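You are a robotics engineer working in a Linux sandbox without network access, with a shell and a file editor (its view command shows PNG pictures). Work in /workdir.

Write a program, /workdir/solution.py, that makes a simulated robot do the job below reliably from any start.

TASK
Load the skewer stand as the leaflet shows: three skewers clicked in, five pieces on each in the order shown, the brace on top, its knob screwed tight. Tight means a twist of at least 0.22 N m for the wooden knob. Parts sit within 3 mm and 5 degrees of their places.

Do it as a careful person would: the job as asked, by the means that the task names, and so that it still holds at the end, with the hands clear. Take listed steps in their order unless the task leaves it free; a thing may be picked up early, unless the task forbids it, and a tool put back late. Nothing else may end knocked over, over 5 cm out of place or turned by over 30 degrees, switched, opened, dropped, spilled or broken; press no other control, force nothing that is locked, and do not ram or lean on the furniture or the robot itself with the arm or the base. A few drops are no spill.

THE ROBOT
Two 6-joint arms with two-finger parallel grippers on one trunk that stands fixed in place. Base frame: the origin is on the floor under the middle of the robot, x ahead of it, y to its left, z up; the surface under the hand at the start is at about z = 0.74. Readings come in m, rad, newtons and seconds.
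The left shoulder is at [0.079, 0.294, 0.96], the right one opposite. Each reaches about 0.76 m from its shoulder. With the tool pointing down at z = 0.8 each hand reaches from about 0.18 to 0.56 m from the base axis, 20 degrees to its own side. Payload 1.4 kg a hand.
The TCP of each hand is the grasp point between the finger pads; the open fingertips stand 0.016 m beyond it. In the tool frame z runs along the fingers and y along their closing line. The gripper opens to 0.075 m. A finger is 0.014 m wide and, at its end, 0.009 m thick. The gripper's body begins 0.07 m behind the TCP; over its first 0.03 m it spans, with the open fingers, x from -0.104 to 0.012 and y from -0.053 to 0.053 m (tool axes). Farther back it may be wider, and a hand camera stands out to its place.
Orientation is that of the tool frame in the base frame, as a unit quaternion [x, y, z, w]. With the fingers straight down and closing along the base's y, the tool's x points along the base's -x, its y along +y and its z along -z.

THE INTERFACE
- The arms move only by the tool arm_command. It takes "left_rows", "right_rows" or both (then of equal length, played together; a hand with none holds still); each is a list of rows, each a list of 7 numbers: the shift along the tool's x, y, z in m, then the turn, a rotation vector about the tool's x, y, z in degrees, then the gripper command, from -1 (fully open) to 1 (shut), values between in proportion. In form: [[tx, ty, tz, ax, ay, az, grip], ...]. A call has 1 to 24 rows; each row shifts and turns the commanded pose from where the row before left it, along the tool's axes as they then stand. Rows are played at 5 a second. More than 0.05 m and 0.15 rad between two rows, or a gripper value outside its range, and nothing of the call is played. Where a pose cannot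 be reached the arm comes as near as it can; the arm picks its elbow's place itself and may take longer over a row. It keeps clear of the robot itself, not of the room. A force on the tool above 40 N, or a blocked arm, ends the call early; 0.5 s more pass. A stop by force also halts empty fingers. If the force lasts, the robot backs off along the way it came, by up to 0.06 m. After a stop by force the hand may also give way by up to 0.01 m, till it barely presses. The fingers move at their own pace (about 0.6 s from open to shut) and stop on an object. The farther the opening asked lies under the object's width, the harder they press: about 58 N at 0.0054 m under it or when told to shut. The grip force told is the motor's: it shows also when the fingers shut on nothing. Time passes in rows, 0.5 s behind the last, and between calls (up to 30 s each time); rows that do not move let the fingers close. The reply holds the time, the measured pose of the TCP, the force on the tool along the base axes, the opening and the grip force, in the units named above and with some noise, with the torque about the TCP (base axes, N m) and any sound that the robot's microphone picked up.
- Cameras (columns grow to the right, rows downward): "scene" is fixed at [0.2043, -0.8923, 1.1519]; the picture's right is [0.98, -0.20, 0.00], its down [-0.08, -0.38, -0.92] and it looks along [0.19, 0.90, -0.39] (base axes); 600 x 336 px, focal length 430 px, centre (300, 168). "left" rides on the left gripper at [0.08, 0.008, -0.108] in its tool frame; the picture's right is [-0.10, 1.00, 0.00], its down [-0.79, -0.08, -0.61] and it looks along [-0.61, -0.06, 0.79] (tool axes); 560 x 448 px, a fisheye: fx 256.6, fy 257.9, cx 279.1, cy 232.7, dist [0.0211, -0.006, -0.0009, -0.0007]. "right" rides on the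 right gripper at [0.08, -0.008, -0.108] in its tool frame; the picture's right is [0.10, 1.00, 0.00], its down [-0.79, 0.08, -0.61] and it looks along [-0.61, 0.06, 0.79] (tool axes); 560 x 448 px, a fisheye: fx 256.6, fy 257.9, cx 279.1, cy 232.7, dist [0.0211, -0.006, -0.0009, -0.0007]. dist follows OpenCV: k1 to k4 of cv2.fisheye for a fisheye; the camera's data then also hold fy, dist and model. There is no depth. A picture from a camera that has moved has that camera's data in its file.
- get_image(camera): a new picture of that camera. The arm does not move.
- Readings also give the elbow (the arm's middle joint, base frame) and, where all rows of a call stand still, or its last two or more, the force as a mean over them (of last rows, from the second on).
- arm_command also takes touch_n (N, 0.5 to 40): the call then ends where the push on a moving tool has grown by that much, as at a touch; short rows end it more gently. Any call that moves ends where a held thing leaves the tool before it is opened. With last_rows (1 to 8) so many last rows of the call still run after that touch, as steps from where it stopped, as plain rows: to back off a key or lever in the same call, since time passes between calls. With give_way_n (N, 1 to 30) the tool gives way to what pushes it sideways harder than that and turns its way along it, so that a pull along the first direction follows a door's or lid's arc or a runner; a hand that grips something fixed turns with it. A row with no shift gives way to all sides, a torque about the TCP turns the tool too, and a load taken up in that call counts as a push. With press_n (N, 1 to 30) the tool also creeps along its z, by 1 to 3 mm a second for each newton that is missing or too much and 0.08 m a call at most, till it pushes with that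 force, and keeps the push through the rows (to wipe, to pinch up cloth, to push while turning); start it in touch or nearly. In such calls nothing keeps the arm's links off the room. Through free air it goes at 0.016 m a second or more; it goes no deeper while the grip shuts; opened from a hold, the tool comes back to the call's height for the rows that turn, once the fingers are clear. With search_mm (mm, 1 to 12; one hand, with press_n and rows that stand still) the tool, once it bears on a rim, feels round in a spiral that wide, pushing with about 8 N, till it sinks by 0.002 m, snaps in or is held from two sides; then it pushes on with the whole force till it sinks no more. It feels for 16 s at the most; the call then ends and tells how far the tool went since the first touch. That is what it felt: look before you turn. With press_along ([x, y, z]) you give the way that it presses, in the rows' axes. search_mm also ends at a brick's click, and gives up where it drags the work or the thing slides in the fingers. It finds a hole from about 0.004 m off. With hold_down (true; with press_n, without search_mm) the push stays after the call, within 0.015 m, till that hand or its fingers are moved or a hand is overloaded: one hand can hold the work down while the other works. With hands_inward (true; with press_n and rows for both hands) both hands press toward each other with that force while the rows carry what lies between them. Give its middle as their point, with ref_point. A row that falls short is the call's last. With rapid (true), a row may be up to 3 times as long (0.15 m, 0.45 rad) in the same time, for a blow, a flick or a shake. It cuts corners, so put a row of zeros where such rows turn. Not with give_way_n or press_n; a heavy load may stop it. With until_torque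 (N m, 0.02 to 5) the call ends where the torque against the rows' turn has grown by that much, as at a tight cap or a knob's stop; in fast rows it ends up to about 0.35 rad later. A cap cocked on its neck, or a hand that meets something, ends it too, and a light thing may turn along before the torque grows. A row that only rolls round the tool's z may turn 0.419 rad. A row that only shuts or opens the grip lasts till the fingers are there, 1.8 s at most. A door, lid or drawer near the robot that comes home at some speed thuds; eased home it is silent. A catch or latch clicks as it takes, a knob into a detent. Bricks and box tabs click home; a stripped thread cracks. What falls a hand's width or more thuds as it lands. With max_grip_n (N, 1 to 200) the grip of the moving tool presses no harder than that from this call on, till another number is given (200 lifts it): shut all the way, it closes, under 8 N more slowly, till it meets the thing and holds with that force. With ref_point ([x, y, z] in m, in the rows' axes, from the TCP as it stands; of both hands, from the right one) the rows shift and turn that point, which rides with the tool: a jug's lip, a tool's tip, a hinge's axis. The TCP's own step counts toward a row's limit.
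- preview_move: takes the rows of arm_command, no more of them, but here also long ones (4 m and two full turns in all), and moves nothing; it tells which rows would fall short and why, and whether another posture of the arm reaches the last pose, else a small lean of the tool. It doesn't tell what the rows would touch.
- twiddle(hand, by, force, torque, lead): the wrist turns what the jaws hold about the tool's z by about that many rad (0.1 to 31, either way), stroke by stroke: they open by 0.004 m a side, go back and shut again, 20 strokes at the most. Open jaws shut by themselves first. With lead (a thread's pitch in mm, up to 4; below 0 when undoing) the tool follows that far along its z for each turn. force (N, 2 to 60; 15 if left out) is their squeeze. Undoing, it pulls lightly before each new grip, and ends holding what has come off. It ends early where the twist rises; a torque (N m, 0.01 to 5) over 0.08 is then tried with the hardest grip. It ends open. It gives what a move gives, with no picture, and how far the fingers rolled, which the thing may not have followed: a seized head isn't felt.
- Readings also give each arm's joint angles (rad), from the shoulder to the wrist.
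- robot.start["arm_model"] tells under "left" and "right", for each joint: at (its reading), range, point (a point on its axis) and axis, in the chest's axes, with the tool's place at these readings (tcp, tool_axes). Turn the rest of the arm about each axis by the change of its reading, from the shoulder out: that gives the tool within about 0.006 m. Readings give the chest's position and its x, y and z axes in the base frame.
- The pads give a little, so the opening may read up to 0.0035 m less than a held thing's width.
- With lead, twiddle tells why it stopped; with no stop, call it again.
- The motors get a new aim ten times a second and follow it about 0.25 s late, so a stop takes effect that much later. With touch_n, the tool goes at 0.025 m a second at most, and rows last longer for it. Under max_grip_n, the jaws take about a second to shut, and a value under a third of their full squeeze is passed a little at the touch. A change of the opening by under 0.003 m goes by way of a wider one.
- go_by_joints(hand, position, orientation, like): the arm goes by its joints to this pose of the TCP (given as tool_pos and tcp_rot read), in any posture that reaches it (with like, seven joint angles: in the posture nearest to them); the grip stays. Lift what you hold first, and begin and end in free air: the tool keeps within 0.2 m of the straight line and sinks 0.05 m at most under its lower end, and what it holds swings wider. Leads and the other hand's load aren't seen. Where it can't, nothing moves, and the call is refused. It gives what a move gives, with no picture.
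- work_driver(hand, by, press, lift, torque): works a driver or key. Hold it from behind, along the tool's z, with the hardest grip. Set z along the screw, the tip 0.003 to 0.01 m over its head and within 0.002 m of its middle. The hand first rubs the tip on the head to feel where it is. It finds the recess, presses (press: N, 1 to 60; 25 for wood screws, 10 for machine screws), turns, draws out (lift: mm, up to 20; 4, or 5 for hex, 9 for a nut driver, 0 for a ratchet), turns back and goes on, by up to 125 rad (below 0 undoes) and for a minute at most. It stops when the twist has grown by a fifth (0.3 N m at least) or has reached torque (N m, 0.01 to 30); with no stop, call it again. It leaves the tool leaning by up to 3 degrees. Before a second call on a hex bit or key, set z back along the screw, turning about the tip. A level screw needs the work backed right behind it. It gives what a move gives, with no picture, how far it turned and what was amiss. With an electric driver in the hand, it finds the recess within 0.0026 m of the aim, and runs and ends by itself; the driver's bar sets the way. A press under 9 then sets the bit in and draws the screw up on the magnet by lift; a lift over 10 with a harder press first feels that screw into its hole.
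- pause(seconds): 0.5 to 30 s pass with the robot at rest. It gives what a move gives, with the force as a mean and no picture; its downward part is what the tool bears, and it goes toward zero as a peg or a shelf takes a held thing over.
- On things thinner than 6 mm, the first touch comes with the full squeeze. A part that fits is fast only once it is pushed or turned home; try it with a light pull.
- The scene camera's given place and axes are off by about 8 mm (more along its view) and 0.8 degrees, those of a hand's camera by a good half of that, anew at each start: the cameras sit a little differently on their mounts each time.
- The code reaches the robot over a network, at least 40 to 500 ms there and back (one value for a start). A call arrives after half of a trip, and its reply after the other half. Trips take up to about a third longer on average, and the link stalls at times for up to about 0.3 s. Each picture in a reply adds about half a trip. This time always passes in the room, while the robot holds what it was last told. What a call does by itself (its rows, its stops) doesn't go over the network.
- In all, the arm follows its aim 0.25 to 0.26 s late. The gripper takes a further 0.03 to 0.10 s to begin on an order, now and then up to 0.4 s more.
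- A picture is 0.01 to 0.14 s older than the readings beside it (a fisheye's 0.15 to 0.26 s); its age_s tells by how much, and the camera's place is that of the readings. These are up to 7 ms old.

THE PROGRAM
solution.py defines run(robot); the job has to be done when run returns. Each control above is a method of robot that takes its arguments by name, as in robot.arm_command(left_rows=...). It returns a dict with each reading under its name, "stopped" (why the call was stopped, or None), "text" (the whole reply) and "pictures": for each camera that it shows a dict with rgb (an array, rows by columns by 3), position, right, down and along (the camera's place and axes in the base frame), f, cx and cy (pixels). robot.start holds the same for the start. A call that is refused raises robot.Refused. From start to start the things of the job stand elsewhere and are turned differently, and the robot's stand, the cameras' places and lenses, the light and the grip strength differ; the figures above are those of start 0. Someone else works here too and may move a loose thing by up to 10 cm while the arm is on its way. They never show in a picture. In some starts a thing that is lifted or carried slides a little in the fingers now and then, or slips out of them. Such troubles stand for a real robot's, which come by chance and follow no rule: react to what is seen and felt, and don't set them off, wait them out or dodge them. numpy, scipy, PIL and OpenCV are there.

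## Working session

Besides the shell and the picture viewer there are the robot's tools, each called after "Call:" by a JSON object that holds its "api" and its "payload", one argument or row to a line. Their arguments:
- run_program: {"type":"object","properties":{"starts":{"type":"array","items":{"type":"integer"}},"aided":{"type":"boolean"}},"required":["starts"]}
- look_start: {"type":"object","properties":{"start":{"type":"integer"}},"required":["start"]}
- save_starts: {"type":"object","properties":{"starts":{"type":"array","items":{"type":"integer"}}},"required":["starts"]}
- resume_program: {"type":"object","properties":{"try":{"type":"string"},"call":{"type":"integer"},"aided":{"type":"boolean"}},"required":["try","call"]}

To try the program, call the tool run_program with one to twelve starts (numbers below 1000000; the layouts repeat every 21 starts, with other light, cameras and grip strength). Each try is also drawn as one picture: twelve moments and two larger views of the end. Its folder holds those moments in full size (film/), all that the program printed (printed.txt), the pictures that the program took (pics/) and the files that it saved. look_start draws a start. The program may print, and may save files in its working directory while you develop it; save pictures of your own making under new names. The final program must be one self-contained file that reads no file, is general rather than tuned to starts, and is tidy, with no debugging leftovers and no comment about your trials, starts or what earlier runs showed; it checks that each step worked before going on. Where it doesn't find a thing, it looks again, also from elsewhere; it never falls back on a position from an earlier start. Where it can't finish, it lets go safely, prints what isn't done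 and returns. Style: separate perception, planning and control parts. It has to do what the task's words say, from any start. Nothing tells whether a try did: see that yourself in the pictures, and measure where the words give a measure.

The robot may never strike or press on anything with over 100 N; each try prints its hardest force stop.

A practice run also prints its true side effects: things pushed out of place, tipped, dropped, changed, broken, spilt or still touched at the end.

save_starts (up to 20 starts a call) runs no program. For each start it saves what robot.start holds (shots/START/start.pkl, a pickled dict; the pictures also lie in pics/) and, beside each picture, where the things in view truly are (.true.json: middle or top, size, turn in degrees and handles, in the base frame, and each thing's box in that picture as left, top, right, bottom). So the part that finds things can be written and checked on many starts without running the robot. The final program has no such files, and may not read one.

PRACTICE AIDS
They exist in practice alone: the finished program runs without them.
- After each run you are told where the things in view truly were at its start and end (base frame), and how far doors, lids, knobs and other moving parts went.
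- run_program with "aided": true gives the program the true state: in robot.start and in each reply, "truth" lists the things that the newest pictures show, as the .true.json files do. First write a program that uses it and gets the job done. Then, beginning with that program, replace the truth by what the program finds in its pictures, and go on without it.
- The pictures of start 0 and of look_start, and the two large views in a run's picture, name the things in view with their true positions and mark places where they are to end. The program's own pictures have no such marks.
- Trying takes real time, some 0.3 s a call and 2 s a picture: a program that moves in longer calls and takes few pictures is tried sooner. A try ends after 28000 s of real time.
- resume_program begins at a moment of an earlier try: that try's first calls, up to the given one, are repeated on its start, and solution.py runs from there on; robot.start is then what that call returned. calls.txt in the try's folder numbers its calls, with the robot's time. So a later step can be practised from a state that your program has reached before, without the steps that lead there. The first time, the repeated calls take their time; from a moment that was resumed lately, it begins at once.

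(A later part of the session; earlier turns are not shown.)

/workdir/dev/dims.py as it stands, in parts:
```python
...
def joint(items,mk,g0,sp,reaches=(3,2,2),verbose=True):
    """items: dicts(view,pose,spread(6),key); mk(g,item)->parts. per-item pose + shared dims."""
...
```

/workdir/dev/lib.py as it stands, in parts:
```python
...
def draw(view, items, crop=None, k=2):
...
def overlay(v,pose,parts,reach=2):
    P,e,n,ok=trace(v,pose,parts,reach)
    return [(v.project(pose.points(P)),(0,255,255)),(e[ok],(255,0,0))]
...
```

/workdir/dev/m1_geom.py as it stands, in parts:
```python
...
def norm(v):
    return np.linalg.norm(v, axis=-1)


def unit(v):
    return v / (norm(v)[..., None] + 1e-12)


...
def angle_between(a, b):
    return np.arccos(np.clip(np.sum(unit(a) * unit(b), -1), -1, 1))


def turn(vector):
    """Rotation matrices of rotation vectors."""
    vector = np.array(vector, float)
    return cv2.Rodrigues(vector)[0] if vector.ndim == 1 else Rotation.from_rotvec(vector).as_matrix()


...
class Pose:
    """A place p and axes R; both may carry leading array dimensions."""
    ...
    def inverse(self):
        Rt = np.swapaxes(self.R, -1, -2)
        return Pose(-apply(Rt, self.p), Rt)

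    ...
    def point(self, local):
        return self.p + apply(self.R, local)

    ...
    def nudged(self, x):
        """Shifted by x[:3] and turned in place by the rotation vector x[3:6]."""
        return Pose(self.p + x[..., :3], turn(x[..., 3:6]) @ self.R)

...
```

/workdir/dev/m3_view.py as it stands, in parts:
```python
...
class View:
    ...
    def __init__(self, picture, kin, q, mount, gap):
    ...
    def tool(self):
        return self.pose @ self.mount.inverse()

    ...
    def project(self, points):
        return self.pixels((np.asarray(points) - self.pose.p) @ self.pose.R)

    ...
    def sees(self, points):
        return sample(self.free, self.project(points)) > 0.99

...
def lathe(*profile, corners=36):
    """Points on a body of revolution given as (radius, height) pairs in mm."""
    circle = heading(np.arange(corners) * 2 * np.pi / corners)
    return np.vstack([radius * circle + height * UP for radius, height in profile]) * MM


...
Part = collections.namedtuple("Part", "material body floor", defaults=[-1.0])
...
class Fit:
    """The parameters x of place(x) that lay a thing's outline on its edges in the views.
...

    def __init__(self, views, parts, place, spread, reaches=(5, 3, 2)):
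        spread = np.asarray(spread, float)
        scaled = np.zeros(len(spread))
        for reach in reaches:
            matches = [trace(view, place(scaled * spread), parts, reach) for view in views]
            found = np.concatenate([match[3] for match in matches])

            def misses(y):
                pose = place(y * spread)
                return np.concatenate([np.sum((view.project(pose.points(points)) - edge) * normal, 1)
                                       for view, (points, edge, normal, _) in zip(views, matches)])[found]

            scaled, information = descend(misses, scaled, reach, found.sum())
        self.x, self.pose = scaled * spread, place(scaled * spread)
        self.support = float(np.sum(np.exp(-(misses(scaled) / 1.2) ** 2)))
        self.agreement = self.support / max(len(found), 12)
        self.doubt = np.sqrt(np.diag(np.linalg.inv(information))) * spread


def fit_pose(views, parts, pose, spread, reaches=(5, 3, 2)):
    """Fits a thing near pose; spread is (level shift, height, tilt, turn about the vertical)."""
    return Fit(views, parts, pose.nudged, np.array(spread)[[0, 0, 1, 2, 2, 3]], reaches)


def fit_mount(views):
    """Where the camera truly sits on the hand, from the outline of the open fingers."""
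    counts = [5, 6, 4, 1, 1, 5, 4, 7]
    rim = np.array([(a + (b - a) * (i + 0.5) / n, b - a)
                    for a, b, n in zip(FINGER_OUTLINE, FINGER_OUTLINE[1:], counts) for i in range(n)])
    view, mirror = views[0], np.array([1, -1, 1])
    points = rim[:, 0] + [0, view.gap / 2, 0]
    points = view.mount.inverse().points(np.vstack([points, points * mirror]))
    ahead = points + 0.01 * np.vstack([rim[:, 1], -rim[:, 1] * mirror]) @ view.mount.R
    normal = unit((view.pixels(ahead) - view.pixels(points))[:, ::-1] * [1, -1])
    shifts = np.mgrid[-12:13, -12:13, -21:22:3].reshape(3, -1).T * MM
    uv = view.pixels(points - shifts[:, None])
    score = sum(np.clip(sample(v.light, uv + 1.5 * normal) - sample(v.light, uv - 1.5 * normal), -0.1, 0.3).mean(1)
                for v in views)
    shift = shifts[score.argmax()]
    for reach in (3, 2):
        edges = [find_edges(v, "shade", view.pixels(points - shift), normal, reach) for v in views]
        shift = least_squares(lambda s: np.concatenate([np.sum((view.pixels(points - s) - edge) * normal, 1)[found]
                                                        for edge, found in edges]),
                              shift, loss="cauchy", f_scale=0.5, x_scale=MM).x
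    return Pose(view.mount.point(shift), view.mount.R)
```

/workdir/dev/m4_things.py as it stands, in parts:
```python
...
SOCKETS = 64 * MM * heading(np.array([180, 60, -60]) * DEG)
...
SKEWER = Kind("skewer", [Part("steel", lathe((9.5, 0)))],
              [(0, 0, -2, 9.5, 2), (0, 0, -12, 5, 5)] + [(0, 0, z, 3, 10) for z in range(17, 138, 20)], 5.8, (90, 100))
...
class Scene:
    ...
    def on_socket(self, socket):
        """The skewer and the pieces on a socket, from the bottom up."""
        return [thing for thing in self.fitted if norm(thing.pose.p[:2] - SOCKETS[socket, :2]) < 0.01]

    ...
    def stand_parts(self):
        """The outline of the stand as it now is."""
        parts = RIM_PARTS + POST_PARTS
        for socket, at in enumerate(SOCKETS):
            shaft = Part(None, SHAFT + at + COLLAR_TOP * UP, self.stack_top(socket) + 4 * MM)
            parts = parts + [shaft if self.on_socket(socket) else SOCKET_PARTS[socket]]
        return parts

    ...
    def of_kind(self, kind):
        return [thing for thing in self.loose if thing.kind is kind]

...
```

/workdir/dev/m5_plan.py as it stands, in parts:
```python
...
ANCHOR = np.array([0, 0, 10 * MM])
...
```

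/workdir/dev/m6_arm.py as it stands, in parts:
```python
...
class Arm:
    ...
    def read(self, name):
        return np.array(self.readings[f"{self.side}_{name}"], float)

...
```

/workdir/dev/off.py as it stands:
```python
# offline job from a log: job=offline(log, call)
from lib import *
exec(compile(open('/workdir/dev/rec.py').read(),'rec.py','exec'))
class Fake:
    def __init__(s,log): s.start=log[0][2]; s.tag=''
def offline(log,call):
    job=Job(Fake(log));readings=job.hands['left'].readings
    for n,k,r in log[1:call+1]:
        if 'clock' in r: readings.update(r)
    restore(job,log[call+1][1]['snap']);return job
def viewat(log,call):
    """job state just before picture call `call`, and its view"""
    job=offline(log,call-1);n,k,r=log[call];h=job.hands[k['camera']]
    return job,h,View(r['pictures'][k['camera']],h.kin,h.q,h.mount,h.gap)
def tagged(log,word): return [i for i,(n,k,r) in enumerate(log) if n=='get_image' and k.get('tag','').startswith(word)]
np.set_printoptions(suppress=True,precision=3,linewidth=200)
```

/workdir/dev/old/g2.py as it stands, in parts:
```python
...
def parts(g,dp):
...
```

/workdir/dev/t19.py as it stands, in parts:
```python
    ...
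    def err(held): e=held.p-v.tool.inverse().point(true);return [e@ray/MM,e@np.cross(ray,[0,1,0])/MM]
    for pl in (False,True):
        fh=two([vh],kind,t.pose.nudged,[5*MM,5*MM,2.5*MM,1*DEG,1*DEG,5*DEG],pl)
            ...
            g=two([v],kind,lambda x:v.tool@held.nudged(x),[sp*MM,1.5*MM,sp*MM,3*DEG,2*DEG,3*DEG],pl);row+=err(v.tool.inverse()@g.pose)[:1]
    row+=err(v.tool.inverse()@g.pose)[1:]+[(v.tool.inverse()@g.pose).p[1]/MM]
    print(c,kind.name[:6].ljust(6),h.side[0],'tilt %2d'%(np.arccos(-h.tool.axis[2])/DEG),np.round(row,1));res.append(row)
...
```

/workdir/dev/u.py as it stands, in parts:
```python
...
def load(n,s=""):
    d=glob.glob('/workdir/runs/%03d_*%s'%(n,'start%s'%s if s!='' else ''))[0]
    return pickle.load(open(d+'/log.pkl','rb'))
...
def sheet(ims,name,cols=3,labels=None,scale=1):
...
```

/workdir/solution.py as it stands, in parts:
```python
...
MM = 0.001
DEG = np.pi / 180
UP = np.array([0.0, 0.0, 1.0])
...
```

```bash
cd /workdir/dev; python - <<'E'
s=open('m3_view.py').read()
s=s.replace('''    def __init__(self, views, parts, place, spread, reaches=(5, 3, 2)):
        spread = np.asarray(spread, float)
        scaled = np.zeros(len(spread))
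''','''    def __init__(self, views, parts, place, spread, reaches=(5, 3, 2), start=0.0):
        spread = np.asarray(spread, float)
        scaled = start / spread
''')
s=s.replace('''def fit_mount(views):''','''def track(view, parts, pose, axes, spread):
    """Refits a thing close to the camera; spread is how far it may have shifted along axes and turned about them.

    Its colour tells where it is across the line of sight. Gloss breaks up colours, so its size, which
    tells the distance, is taken from plain edges.
    """
    def place(x):
        return pose.nudged(np.r_[axes @ x[:3], axes @ x[3:]])

    sight = axes.T @ unit(pose.p - view.pose.p)
    across = np.eye(6) - np.outer(*[np.r_[sight, 0, 0, 0]] * 2)
    rough = Fit([view], parts, lambda x: place(across @ x), np.r_[[5 * MM] * 3, spread[3:]], (9, 4))
    fit = Fit([view], [part._replace(material=None) for part in parts], place, spread, (3, 2, 2), across @ rough.x)
    fit.agreement = min(fit.agreement, 2 * rough.agreement)
    return fit


def fit_mount(views):''')
open('m3_view.py','w').write(s)
s=open('t19.py').read()
a=s.index('    for pl in (False,True):');b=s.index("    row+=err(v.tool.inverse()@g.pose)[1:]")
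s=s[:a]+'''    fh=track(vh,kind.parts,t.pose,np.eye(3),[5*MM,5*MM,2*MM,1*DEG,1*DEG,5*DEG])
    fa=track(va,kind.parts,fh.pose,np.eye(3),[2*MM,2*MM,2*MM,1*DEG,1*DEG,3*DEG])
    held=va.tool.inverse()@fa.pose;held.p[1]=0
    row+=err(va.tool.inverse()@fh.pose)[:1]+err(held)[:1]
    for sp in (1,2,5):
        g=track(v,kind.parts,v.tool@held,v.tool.R,[sp*MM,1.5*MM,sp*MM,3*DEG,2*DEG,3*DEG]);row+=err(v.tool.inverse()@g.pose)[:1]
    row+=[fh.agreement,fa.agreement,g.agreement,norm(g.doubt[:3])/MM]
'''+s[b:]
open('t19.py','w').write(s)
E
python t19.py
```

```text
88 onion  r tilt 18 [ 3.5  2.9  2.6  2.2  2.1  0.7  0.8  0.8  0.9 -0.7  0. ]
112 onion  l tilt 31 [3.7 1.2 1.  0.6 0.5 0.7 0.8 0.8 1.3 0.  0.2]
130 onion  l tilt 25 [ 2.4  1.9  1.6  1.2  0.8  0.8  0.8  0.8  1.3  0.2 -0.5]
148 pork   l tilt 25 [ 1.4  1.7  1.4  1.2  1.1  0.9  0.8  0.8  0.9 -0.1 -0.4]
166 pork   l tilt 31 [ 1.9  0.2 -1.  -2.  -2.5  0.7  0.8  0.7  0.9 -0.  -0.2]
188 pork   r tilt 38 [-1.5  1.9  2.2  2.4  2.5  0.8  0.6  0.8  0.9 -0.6  0.6]
211 pickle l tilt 18 [-3.6 -1.6 -1.1 -0.8 -0.6  0.8  0.8  1.   1.   2.  -0.1]
229 pickle l tilt 25 [-0.4  1.  -0.4 -2.  -2.6  0.8  0.8  0.8  1.1  0.8 -0.4]
248 pickle r tilt 18 [-0.   0.3  0.2  0.2  0.2  0.8  0.7  0.9  0.7  0.   0.4]
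269 sausag r tilt  9 [ 2.3  1.8  0.2 -0.8 -1.1  0.8  0.8  0.8  0.7  0.1  0.2]
288 sausag l tilt 19 [ 0.4  0.9 -0.3 -0.8 -1.   0.9  0.9  0.9  0.7 -0.3 -0.1]
311 sausag r tilt 23 [3.8 4.2 3.1 2.7 2.5 0.9 0.6 0.7 0.7 0.2 0.5]
[1.2 1.4 0.8 0.3 0.2 0.8 0.8 0.8 0.9 0.1 0. ] [2.2 1.4 1.3 1.6 1.7 0.1 0.1 0.1 0.2 0.7 0.4]
```

```bash
cd /workdir/dev; cat > t22.py <<'E'
from dims import *
log=load(12,0);items=[]
def mk(g,it):
    r,top,th=g
    return [Part(None,lathe((r,top),(r,top-th))),Part(None,lathe((2.95,top),(2.95,100)),(top+8)*MM)]
for c in tagged(log,'down')[:3]+tagged(log,'done')[:4]+tagged(log,'over onion')[:4]:
    job,h,v=viewat(log,c);S=job.scene
    f=fit_pose([v],S.stand_parts(),S.stand,(4*MM,3*MM,0.5*DEG,1*DEG),(6,3,2,2))
    for t in S.fitted:
        if t.kind is SKEWER and len(S.on_socket(int(norm(SOCKETS[:,:2]-t.pose.p[:2]).argmin())))==1 and v.sees(f.pose.point(t.pose.p)[None])[0]: items.append(dict(view=v,pose=f.pose@t.pose,spread=[0.3*MM]*3+[0.3*DEG]*3))
g=joint(items,mk,[9.8,0,3],[1,2,2],(3,2,2,2));ims=[]
for it in items[:6]:
    v=it['view'];p=it['pose'].nudged(it['x']*it['spread']);ims.append(draw(v,overlay(v,p,mk(g,it)),(*v.project(p.p),25),k=6))
for c in tagged(log,'at skewer')+tagged(log,'over skewer')[::3]:
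    job,h,v=viewat(log,c);S=job.scene
    p=v.tool@h.load.taken if h.load else min(S.of_kind(SKEWER),key=lambda t:norm(t.pose.p-h.tool.p)).pose
    f=fit_pose([v],mk(g,0),p,(3*MM,0.3*MM,1*DEG,1*DEG),(6,3,2));print(f.x[:3]/MM,f.agreement)
    ims.append(draw(v,overlay(v,f.pose,mk(g,0)),(*v.project(p.p),25),k=6))
sheet(ims,'a',6)
E
python t22.py
```

```text
[10.28 -0.54  0.58] med 0.40 1039
[10.34 -0.62  0.21] med 0.27 1029
[10.35 -0.61  0.16] med 0.26 1032
[10.35 -0.58  0.19] med 0.26 1031
sd [0.07 0.34 0.59]
[ 1.596 -0.475  0.022] 0.6599082805256333
[ 1.256 -0.597  0.056] 0.7573855555990036
[ 1.212 -0.649 -0.015] 0.7405746815690822
[ 1.258  0.871 -0.003] 0.8272982381959242
[ 1.031  1.164 -0.002] 0.8930591569758642
[ 1.765  1.361 -0.004] 0.7700756824233151
```

View /workdir/v/a.png

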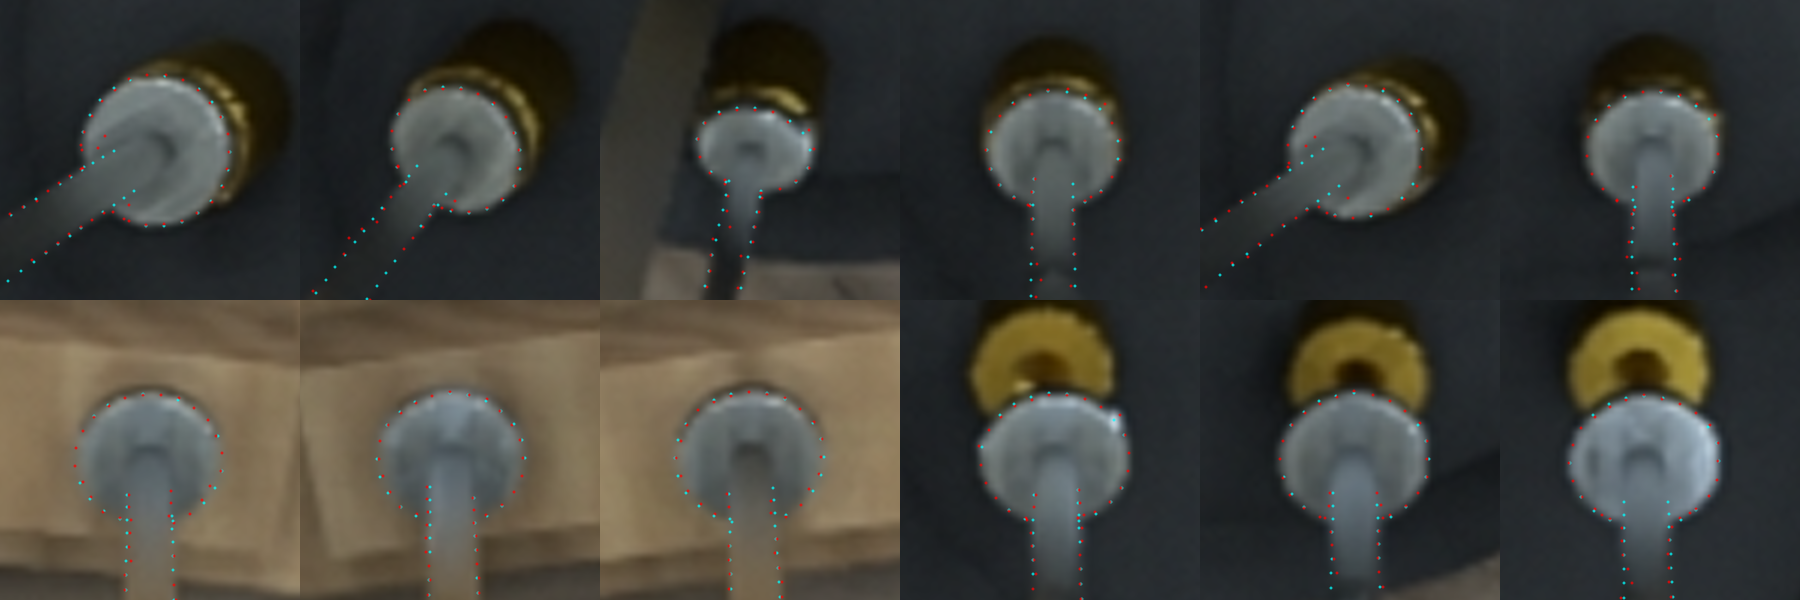

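```bash
cd /workdir/dev; cp m4_things.py old/m4_a.py; cp m5_plan.py old/m5_a.py; cp m7_job.py old/m7_a.py; python - <<'E'
s=open('m3_view.py').read()
a=s.index('def track(');b=s.index('def fit_mount(')
s=s[:a]+'''def track(view, parts, pose, frame, spread):
    """Refits a thing close to the camera; spread is how far it may have shifted and turned in frame.

    Its colour tells where it is across the line of sight. Gloss breaks up colours, so its size, which
    tells the distance, is taken from plain edges.
    """
    def place(x):
        return frame @ Pose(x[:3], turn(x[3:])) @ frame.inverse() @ pose

    sight = np.r_[unit(pose.p - view.pose.p) @ frame.R, 0, 0, 0]
    across = np.eye(6) - np.outer(sight, sight)
    rough = Fit([view], parts[:1] + [part for part in parts[1:] if part.material], lambda x: place(across @ x),
                np.r_[[5 * MM] * 3, spread[3:]], (10, 4))
    fit = Fit([view], [part._replace(material=None) for part in parts], place, spread, (3, 2, 2), across @ rough.x)
    fit.agreement = min(fit.agreement, 2 * rough.agreement)
    return fit


'''+s[b:]
open('m3_view.py','w').write(s)
s=open('t19.py').read()
s=s.replace("t.pose,np.eye(3),","t.pose,Pose(t.pose.p),").replace("fh.pose,np.eye(3),","fh.pose,Pose(fh.pose.p),").replace("v.tool@held,v.tool.R,","v.tool@held,v.tool@Pose(ANCHOR),")
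s=s.replace("kind.parts","(kind.parts+[Part(None,lathe((HR,kind.height/2/MM)))]*(HR>0))").replace("log=load(12,0);","import sys;HR=float(sys.argv[1]);log=load(12,0);")
s=s.replace("1*DEG,1*DEG,5*DEG","4*DEG,4*DEG,5*DEG").replace("1*DEG,1*DEG,3*DEG","2*DEG,2*DEG,3*DEG").replace("norm(g.doubt[:3])/MM]","angle_between(fa.pose.axis,UP)/DEG,got['tilt'],angle_between(g.pose.axis,UP)/DEG]")
open('t19.py','w').write(s)
E
python t19.py 0 | tail -13; python t19.py 4.5
```

```text
88 onion  r tilt 18 [ 4.4  2.8  2.2  2.2  2.5  0.7  0.7  0.8  3.3  0.   2.  -0.8  0. ]
112 onion  l tilt 31 [ 2.2  0.4  0.4  0.4  0.4  0.8  0.9  0.7 21.4  5.   7.1 -0.   0.3]
130 onion  l tilt 25 [ 3.9  2.2  1.8  1.4  0.9  0.8  0.8  0.8  1.7  1.   1.4  0.2 -0.6]
148 pork   l tilt 25 [ 1.7  2.2  1.9  1.6  1.5  0.9  0.9  0.8  3.2  1.   3.  -0.2 -0.4]
166 pork   l tilt 31 [-0.9 -1.6 -2.3 -2.5 -2.5  0.8  0.8  0.7  4.4  1.   5.7 -0.2 -0.2]
188 pork   r tilt 38 [-1.4  1.6  2.   2.2  2.3  0.8  0.7  0.8  2.   2.   1.8 -0.6  0.5]
211 pickle l tilt 18 [-3.2 -0.8 -0.3 -0.2 -0.1  0.9  0.9  1.   4.   2.   3.7  2.  -0.1]
229 pickle l tilt 25 [ 0.3  1.3 -0.4 -2.2 -3.   0.9  0.8  0.8  3.   0.   3.6  0.8 -0.3]
248 pickle r tilt 18 [ 0.2  1.2  0.6  0.6  0.6  0.8  0.8  0.9  3.2  1.   2.9 -0.   0.5]
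269 sausag r tilt  9 [ 2.6  1.4 -0.1 -1.2 -1.4  0.8  0.8  0.9 20.   1.   4.8  0.3  0. ]
288 sausag l tilt 19 [ 0.5  1.1 -0.3 -0.7 -0.9  0.9  0.9  0.9  1.2  0.   1.6 -0.3 -0.2]
311 sausag r tilt 23 [4.  4.5 3.2 2.9 2.7 0.9 0.8 0.7 2.2 2.  2.9 0.2 0.5]
[ 1.2  1.4  0.7  0.4  0.3  0.8  0.8  0.8  5.8  1.3  3.4  0.1 -0. ] [2.3 1.5 1.5 1.7 1.8 0.1 0.1 0.1 6.7 1.3 1.7 0.7 0.4]
88 onion  r tilt 18 [ 2.9  2.1  2.2  2.3  2.3  0.7  0.8  0.8  2.4  0.   1.7 -0.7  0. ]
112 onion  l tilt 31 [ 3.2  1.   0.4 -0.1 -0.5  0.8  0.8  0.7 20.7  5.   7.2  0.1  0.4]
130 onion  l tilt 25 [ 2.1  1.9  1.6  1.4  1.3  0.8  0.8  0.9  0.9  1.   1.   0.1 -0.5]
148 pork   l tilt 25 [ 1.8  1.8  1.8  1.7  1.7  0.9  0.8  0.8  2.   1.   1.7 -0.2 -0.6]
166 pork   l tilt 31 [ 0.6 -0.9 -1.1 -1.1 -1.2  0.7  0.7  0.7  2.1  1.   1.8 -0.  -0.4]
188 pork   r tilt 38 [-2.1  0.9  0.7  0.2  0.1  0.9  0.6  0.7  2.3  2.   3.4 -0.5  0.2]
211 pickle l tilt 18 [-3.2 -1.  -0.6 -0.4 -0.4  0.9  0.8  0.9  3.   2.   1.8  2.  -0.3]
229 pickle l tilt 25 [ 0.2  0.9 -0.4 -1.5 -2.   0.8  0.8  0.8  1.7  0.   3.2  0.7 -0.5]
248 pickle r tilt 18 [0.3 0.7 0.5 0.4 0.4 0.8 0.8 0.9 3.1 1.  2.3 0.  0.4]
269 sausag r tilt  9 [ 2.2  1.7  0.6 -0.2 -0.5  0.8  0.8  0.8 23.6  1.   1.  -0.1  0.4]
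288 sausag l tilt 19 [ 0.8  1.6 -0.  -0.6 -0.8  0.9  0.9  0.9  2.3  0.   2.1 -0.3 -0.2]
311 sausag r tilt 23 [4.3 4.2 2.5 2.  1.9 0.9 0.7 0.8 1.5 2.  1.8 0.3 0.4]
[ 1.1  1.2  0.7  0.3  0.2  0.8  0.8  0.8  5.5  1.3  2.4  0.1 -0.1] [2.1 1.3 1.1 1.2 1.3 0.1 0.1 0.1 7.5 1.3 1.6 0.7 0.4]
```

```bash
cd /workdir; ls dev; wc -l dev/m*.py dev/rec.py; cat dev/build.sh dev/rec.py
```

```text
base.py
build.sh
cam.py
dims.py
e4.py
e5.py
e6.py
e7.py
edge.py
hs.py
kin.py
lib.py
lib0.py
m1_geom.py
m2_kin.py
m3_view.py
m4_things.py
m5_plan.py
m6_arm.py
m7_job.py
off.py
old
pose5.pkl
pose5b.pkl
rec.py
sh.py
t1.py
t10.py
t11.py
t12.py
t13.py
t14.py
t15.py
t16.py
t17.py
t18.py
t19.py
t2.py
t20.py
t21.py
t22.py
t3.py
t4.py
t5.py
t6.py
t7.py
t8.py
t9.py
u.py
  140 dev/m1_geom.py
   93 dev/m2_kin.py
  287 dev/m3_view.py
  386 dev/m4_things.py
  218 dev/m5_plan.py
  156 dev/m6_arm.py
  124 dev/m7_job.py
   60 dev/rec.py
 1464 total
#!/bin/bash
# build.sh [extra dev files...]: modules (+ recorder and extras) -> solution.py
cd /workdir/dev
if [ $# -gt 0 ]; then cat m[0-9]*.py rec.py "$@" > ../solution.py; else cat m[0-9]*.py > ../solution.py; fi
python -m py_compile ../solution.py && wc -l ../solution.py

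# ---- development only ----
import pickle, time, glob as _glob, os as _os
KINDS_ = {k.name: k for k in PIECES + [SKEWER, BRACE, KNOB]}
def _enc(o):
    if isinstance(o, Pose): return ('@pose', o.p.copy(), o.R.copy())
    if isinstance(o, Kind): return ('@kind', o.name)
    if isinstance(o, Thing): return ('@thing', {k: _enc(v) for k, v in o.__dict__.items()})
    if isinstance(o, list): return [_enc(v) for v in o]
    if isinstance(o, dict): return {k: _enc(v) for k, v in o.items()}
    if isinstance(o, np.ndarray): return o.copy()
    return o
def _dec(o):
    if isinstance(o, tuple) and o and isinstance(o[0], str):
        if o[0] == '@pose': return Pose(o[1], o[2])
        if o[0] == '@kind': return KINDS_[o[1]]
        if o[0] == '@thing':
            t = Thing.__new__(Thing); t.__dict__ = _dec(o[1]); return t
    if isinstance(o, list): return [_dec(v) for v in o]
    if isinstance(o, dict): return {k: _dec(v) for k, v in o.items()}
    return o
def snapshot(job):
    return dict(scene=job.scene and _enc(job.scene.__dict__),
                hands={s: _enc({**{k: v for k, v in h.__dict__.items() if k not in ('robot', 'readings', 'kin')}, 'error': h.kin.error, 'q': h.q, 'gap': h.gap}) for s, h in job.hands.items()})
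def restore(job, snap):
    job.scene = Scene.__new__(Scene); job.scene.__dict__ = _dec(snap['scene'])
    for s, h in job.hands.items():
        d = _dec(snap['hands'][s]); h.kin.error = d.pop('error'); d.pop('q'); d.pop('gap'); h.__dict__.update(d)
        if 'lead' in d: h.aim=h.q+h.__dict__.pop('lead')
class Rec:
    def __init__(s, robot):
        s._r=robot; s.start=robot.start; s.Refused=robot.Refused; s.log=[('start',{},robot.start)]; s.tag=''; s.n=0; s.job=None
    def __getattr__(s,n):
        f=getattr(s._r,n)
        def g(**k):
            s.n+=1
            snap=s.job and snapshot(s.job)
            r=f(**k); s.log.append((n,dict(k,tag=s.tag,snap=snap),r)); return r
        return g
    def save(s):
        s.log.append(('end',dict(snap=s.job and snapshot(s.job)),{}))
        pickle.dump(s.log,open('log.pkl','wb'))
def resumed(robot, folder, call):
    """A job in the state it had after the given call of an earlier try."""
    log=pickle.load(open('/workdir/runs/%s/log.pkl'%folder,'rb'))
    now=robot.start; robot.start=log[0][2]; job=Job(robot); readings=job.hands['left'].readings
    for n,k,r in log[1:call+1]:
        if 'clock' in r: readings.update(r)
    restore(job,log[call+1][1]['snap']); robot.log=log[:call+1]; robot.n=call; robot.job=job
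    return job
_follow=Arm.follow
def _logged(self,goals,*p,**o):
    a=(self.q,self.aim-self.q,self.doubt.copy());r=_follow(self,goals,*p,**o)
    self.robot.log[-1][1]['follow']=(self.side,*a,goals,self.q,self.aim-self.q);return r
Arm.follow=_logged
np.set_printoptions(suppress=True,precision=2,linewidth=200)
def run(robot):
    robot=Rec(robot)
    try: main(robot)
    finally: robot.save()
```

```bash
cd /workdir/dev; cat m1_geom.py m2_kin.py
```

```text
"""Loads the skewer stand: three skewers, five pieces on each, the brace and its knob.

Parts of this file: geometry, arm kinematics, perception, planning, control, and the job itself.
Lengths are in metres, angles in radians unless a name says otherwise.
"""
import collections
import copy
import itertools

import cv2
import numpy as np
from scipy.optimize import least_squares
from scipy.sparse.csgraph import dijkstra
from scipy.spatial.transform import Rotation

# ======================================================================================
# Geometry
# ======================================================================================

MM = 0.001
DEG = np.pi / 180
UP = np.array([0.0, 0.0, 1.0])


def norm(v):
    return np.linalg.norm(v, axis=-1)


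def unit(v):
    return v / (norm(v)[..., None] + 1e-12)


def ramp(x, lo, hi):
    """0 at lo, 1 at hi, flat beyond."""
    return np.clip((x - lo) / (hi - lo), 0, 1)


def wrap(angle, period=2 * np.pi):
    return (angle + period / 2) % period - period / 2


def heading(angle):
    return np.stack([np.cos(angle), np.sin(angle), np.zeros_like(angle, float)], -1)


def bearing(v):
    return np.arctan2(v[..., 1], v[..., 0])


def angle_between(a, b):
    return np.arccos(np.clip(np.sum(unit(a) * unit(b), -1), -1, 1))


def turn(vector):
    """Rotation matrices of rotation vectors."""
    vector = np.array(vector, float)
    return cv2.Rodrigues(vector)[0] if vector.ndim == 1 else Rotation.from_rotvec(vector).as_matrix()


def turn_vector(R):
    return Rotation.from_matrix(R).as_rotvec()


def turn_onto(a, b):
    """The smallest rotation that takes direction a to direction b."""
    return turn(unit(np.cross(a, b)) * angle_between(a, b))


def about(axis, angle):
    """Rotation matrices about the x, y or z axis (0, 1, 2) for an array of angles."""
    i, j = (axis + 1) % 3, (axis + 2) % 3
    R = np.zeros(np.shape(angle) + (3, 3))
    R[..., axis, axis] = 1
    R[..., i, i] = R[..., j, j] = np.cos(angle)
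    R[..., j, i] = np.sin(angle)
    R[..., i, j] = -R[..., j, i]
    return R


def apply(R, v):
    return (R @ np.asarray(v, float)[..., None])[..., 0]


def nearest_rotation(M):
    U, _, V = np.linalg.svd(np.asarray(M, float))
    return U @ V


def leaning(azimuth, tilt):
    """Tool axes with a level closing line, the fingers pointing down and by tilt toward azimuth."""
    return about(2, azimuth) @ about(1, -np.asarray(tilt)) @ np.diag([-1.0, 1.0, -1.0])


class Pose:
    """A place p and axes R; both may carry leading array dimensions."""

    def __init__(self, p, R=None):
        self.p = np.array(p, float)
        self.R = np.eye(3) if R is None else np.array(R, float)
        if self.p.shape[:-1] != self.R.shape[:-2]:
            self.p, self.R = self.p + 0 * self.R[..., 0], self.R + 0 * self.p[..., None]

    def __matmul__(self, other):
        return Pose(self.p + apply(self.R, other.p), self.R @ other.R)

    def __getitem__(self, index):
        index = np.index_exp[index]
        return Pose(self.p[index + np.index_exp[:]], self.R[index + np.index_exp[:, :]])

    def inverse(self):
        Rt = np.swapaxes(self.R, -1, -2)
        return Pose(-apply(Rt, self.p), Rt)

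    def points(self, local):
        return np.asarray(local) @ np.swapaxes(self.R, -1, -2) + self.p[..., None, :]

    def point(self, local):
        return self.p + apply(self.R, local)

    def shifted(self, shift):
        return Pose(self.p + shift, self.R)

    def nudged(self, x):
        """Shifted by x[:3] and turned in place by the rotation vector x[3:6]."""
        return Pose(self.p + x[..., :3], turn(x[..., 3:6]) @ self.R)

    def toward(self, other, fractions):
        """Poses on the straight way to other."""
        f = np.asarray(fractions)[:, None]
        return self.nudged(f * np.r_[other.p - self.p, turn_vector(other.R @ self.R.T)])

    @property
    def axis(self):
        return self.R[..., 2]


def stack(poses):
    return Pose([pose.p for pose in poses], [pose.R for pose in poses])


# ======================================================================================
# Arm kinematics
# ======================================================================================

class Kinematics:
    """Closed-form kinematics of one arm, with a model of how its true pose differs from its readings."""

    JOINT_AXES = (2, 1, 1, 1, 0, 2)
    SQUARE = np.array([0, 0, np.pi / 2, np.pi / 2, np.pi / 2, 0])
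    ERROR_SPREAD = np.r_[np.array([1.5, 1.5, 1.5, 2.5, 2.5, 4.0, 0.3, 0.3, 0.8]) * DEG, [10 * MM] * 3]

    def __init__(self, model, chest):
        self.joints = [i for i, axis in enumerate(model["axis"]) if any(axis)]
        at, limits, points, axes = (np.array(model[k], float)[self.joints]
                                    for k in ("at", "range", "point", "axis"))
        self.low, self.high = limits.T
        self.start = Pose(model["tcp"] + chest, nearest_rotation(np.transpose(model["tool_axes"])))
        carried, hinge, self.sign = Pose(np.zeros(3)), [], np.ones(6)
        for i in range(6):
            hinge.append(carried.point(points[i] + chest))
            self.sign[i] = np.sign(apply(carried.R, axes[i])[self.JOINT_AXES[i]])
            R = turn(unit(axes[i]) * (self.SQUARE[i] - at[i]))
            carried = carried @ Pose((np.eye(3) - R) @ (points[i] + chest), R)
        tool = carried @ self.start
        wrist = np.array([hinge[5][0], hinge[5][1], hinge[4][2]])
        self.base = hinge[0]
        self.links = np.diff([*hinge[:4], wrist], axis=0) * [1, 0, 1]
        self.flange = Pose(tool.p - wrist, tool.R)
        self.error = np.zeros(len(self.ERROR_SPREAD))

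    def _plane(self, q):
        """Joint turns, and shoulder, elbow, forearm's end and wrist in the arm's upright plane."""
        t = (q - self.SQUARE) * self.sign
        pitch = np.concatenate([0 * t[..., :1], np.cumsum(t[..., 1:4], -1)], -1)
        return t, pitch[..., 3], np.cumsum(apply(about(1, pitch), self.links), -2)

    def forward(self, q):
        t, pitch, corners = self._plane(q)
        swing = about(2, t[..., 0])
        R = swing @ about(1, pitch) @ about(0, t[..., 4]) @ about(2, t[..., 5])
        return Pose(self.base + apply(swing, corners[..., 3, :]), R) @ self.flange

    def forearm(self, q):
        """Points along the forearm and the wrist."""
        t, _, corners = self._plane(q)
        blend = np.array([[0, 0.5, 0.5, 0], [0, 0.25, 0.75, 0], [0, 0, 1, 0], [0, 0, 0, 1]])
        return Pose(self.base + self.error[9:], about(2, t[..., 0])).points(blend @ corners)

    def inverse(self, tool):
        """Joint angles for tool poses, and how far inside its limits each posture is (below 0: out of reach)."""
        wrist = tool @ self.flange.inverse()
        swing = bearing(wrist.p - self.base)
        M = about(2, -swing) @ wrist.R
        pitch = np.arctan2(M[..., 0, 2], M[..., 2, 2])
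        side = -np.arcsin(np.clip(M[..., 1, 2], -1, 1))
        roll = np.arctan2(M[..., 1, 0], M[..., 1, 1])
        d = apply(about(2, -swing), wrist.p - self.base) - self.links[0] - apply(about(1, pitch), self.links[3])
        upper, fore, span = norm(self.links[1]), norm(self.links[2]), norm(d)
        bend = np.arccos(np.clip((span ** 2 - upper ** 2 - fore ** 2) / (2 * upper * fore), -1, 1))
        rest = np.arctan2(self.links[1:3, 0], self.links[1:3, 2])
        shoulder = (np.arctan2(d[..., 0], d[..., 2]) - rest[0]
                    - np.arctan2(fore * np.sin(bend), upper + fore * np.cos(bend)))
        elbow = bend - rest[1] + rest[0]
        t = np.stack([swing, shoulder, elbow, pitch - shoulder - elbow, side, roll], -1)
        q = self.SQUARE + wrap(t) * self.sign
        room = np.minimum(q - self.low, self.high - q).min(-1)
        return q, np.minimum(room, 8 * (upper + fore - span))

    def play(self, q, error=None):
        """True joint angles minus readings: fixed offsets, and sag under the arm's own weight."""
        error = self.error if error is None else error
        _, pitch, corners = self._plane(q)
        out = corners[..., 0]
        hand = out[..., 3] - 0.08 * np.sin(pitch)
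        centres = np.stack([(out[..., 0] + out[..., 1]) / 2, (out[..., 1] + out[..., 2]) / 2, hand], -1)
        weights = np.triu([[14.0, 10.0, 15.0]] * 3)
        torque = ((centres[..., None, :] - out[..., :3, None]) * weights).sum(-1) - [7.0, 5.5, 0.8]
        sag = np.zeros(np.shape(q))
        sag[..., 1:4] = torque * error[6:9] * self.sign[1:4]
        return error[:6] + sag

    def true_pose(self, q, error=None):
        error = self.error if error is None else error
        return self.forward(q + self.play(q, error)).shifted(error[9:])

    def readings_for(self, tool):
        """The readings at which the tool truly has the given poses, and the room left to the limits."""
        q, room = self.inverse(tool.shifted(-self.error[9:]))
        q = q - self.play(q - self.play(q))
        return q, np.minimum(np.minimum(room + 0.05, self.inverse(self.forward(q))[1]),
                             np.where(room < 0, room, np.inf))
```

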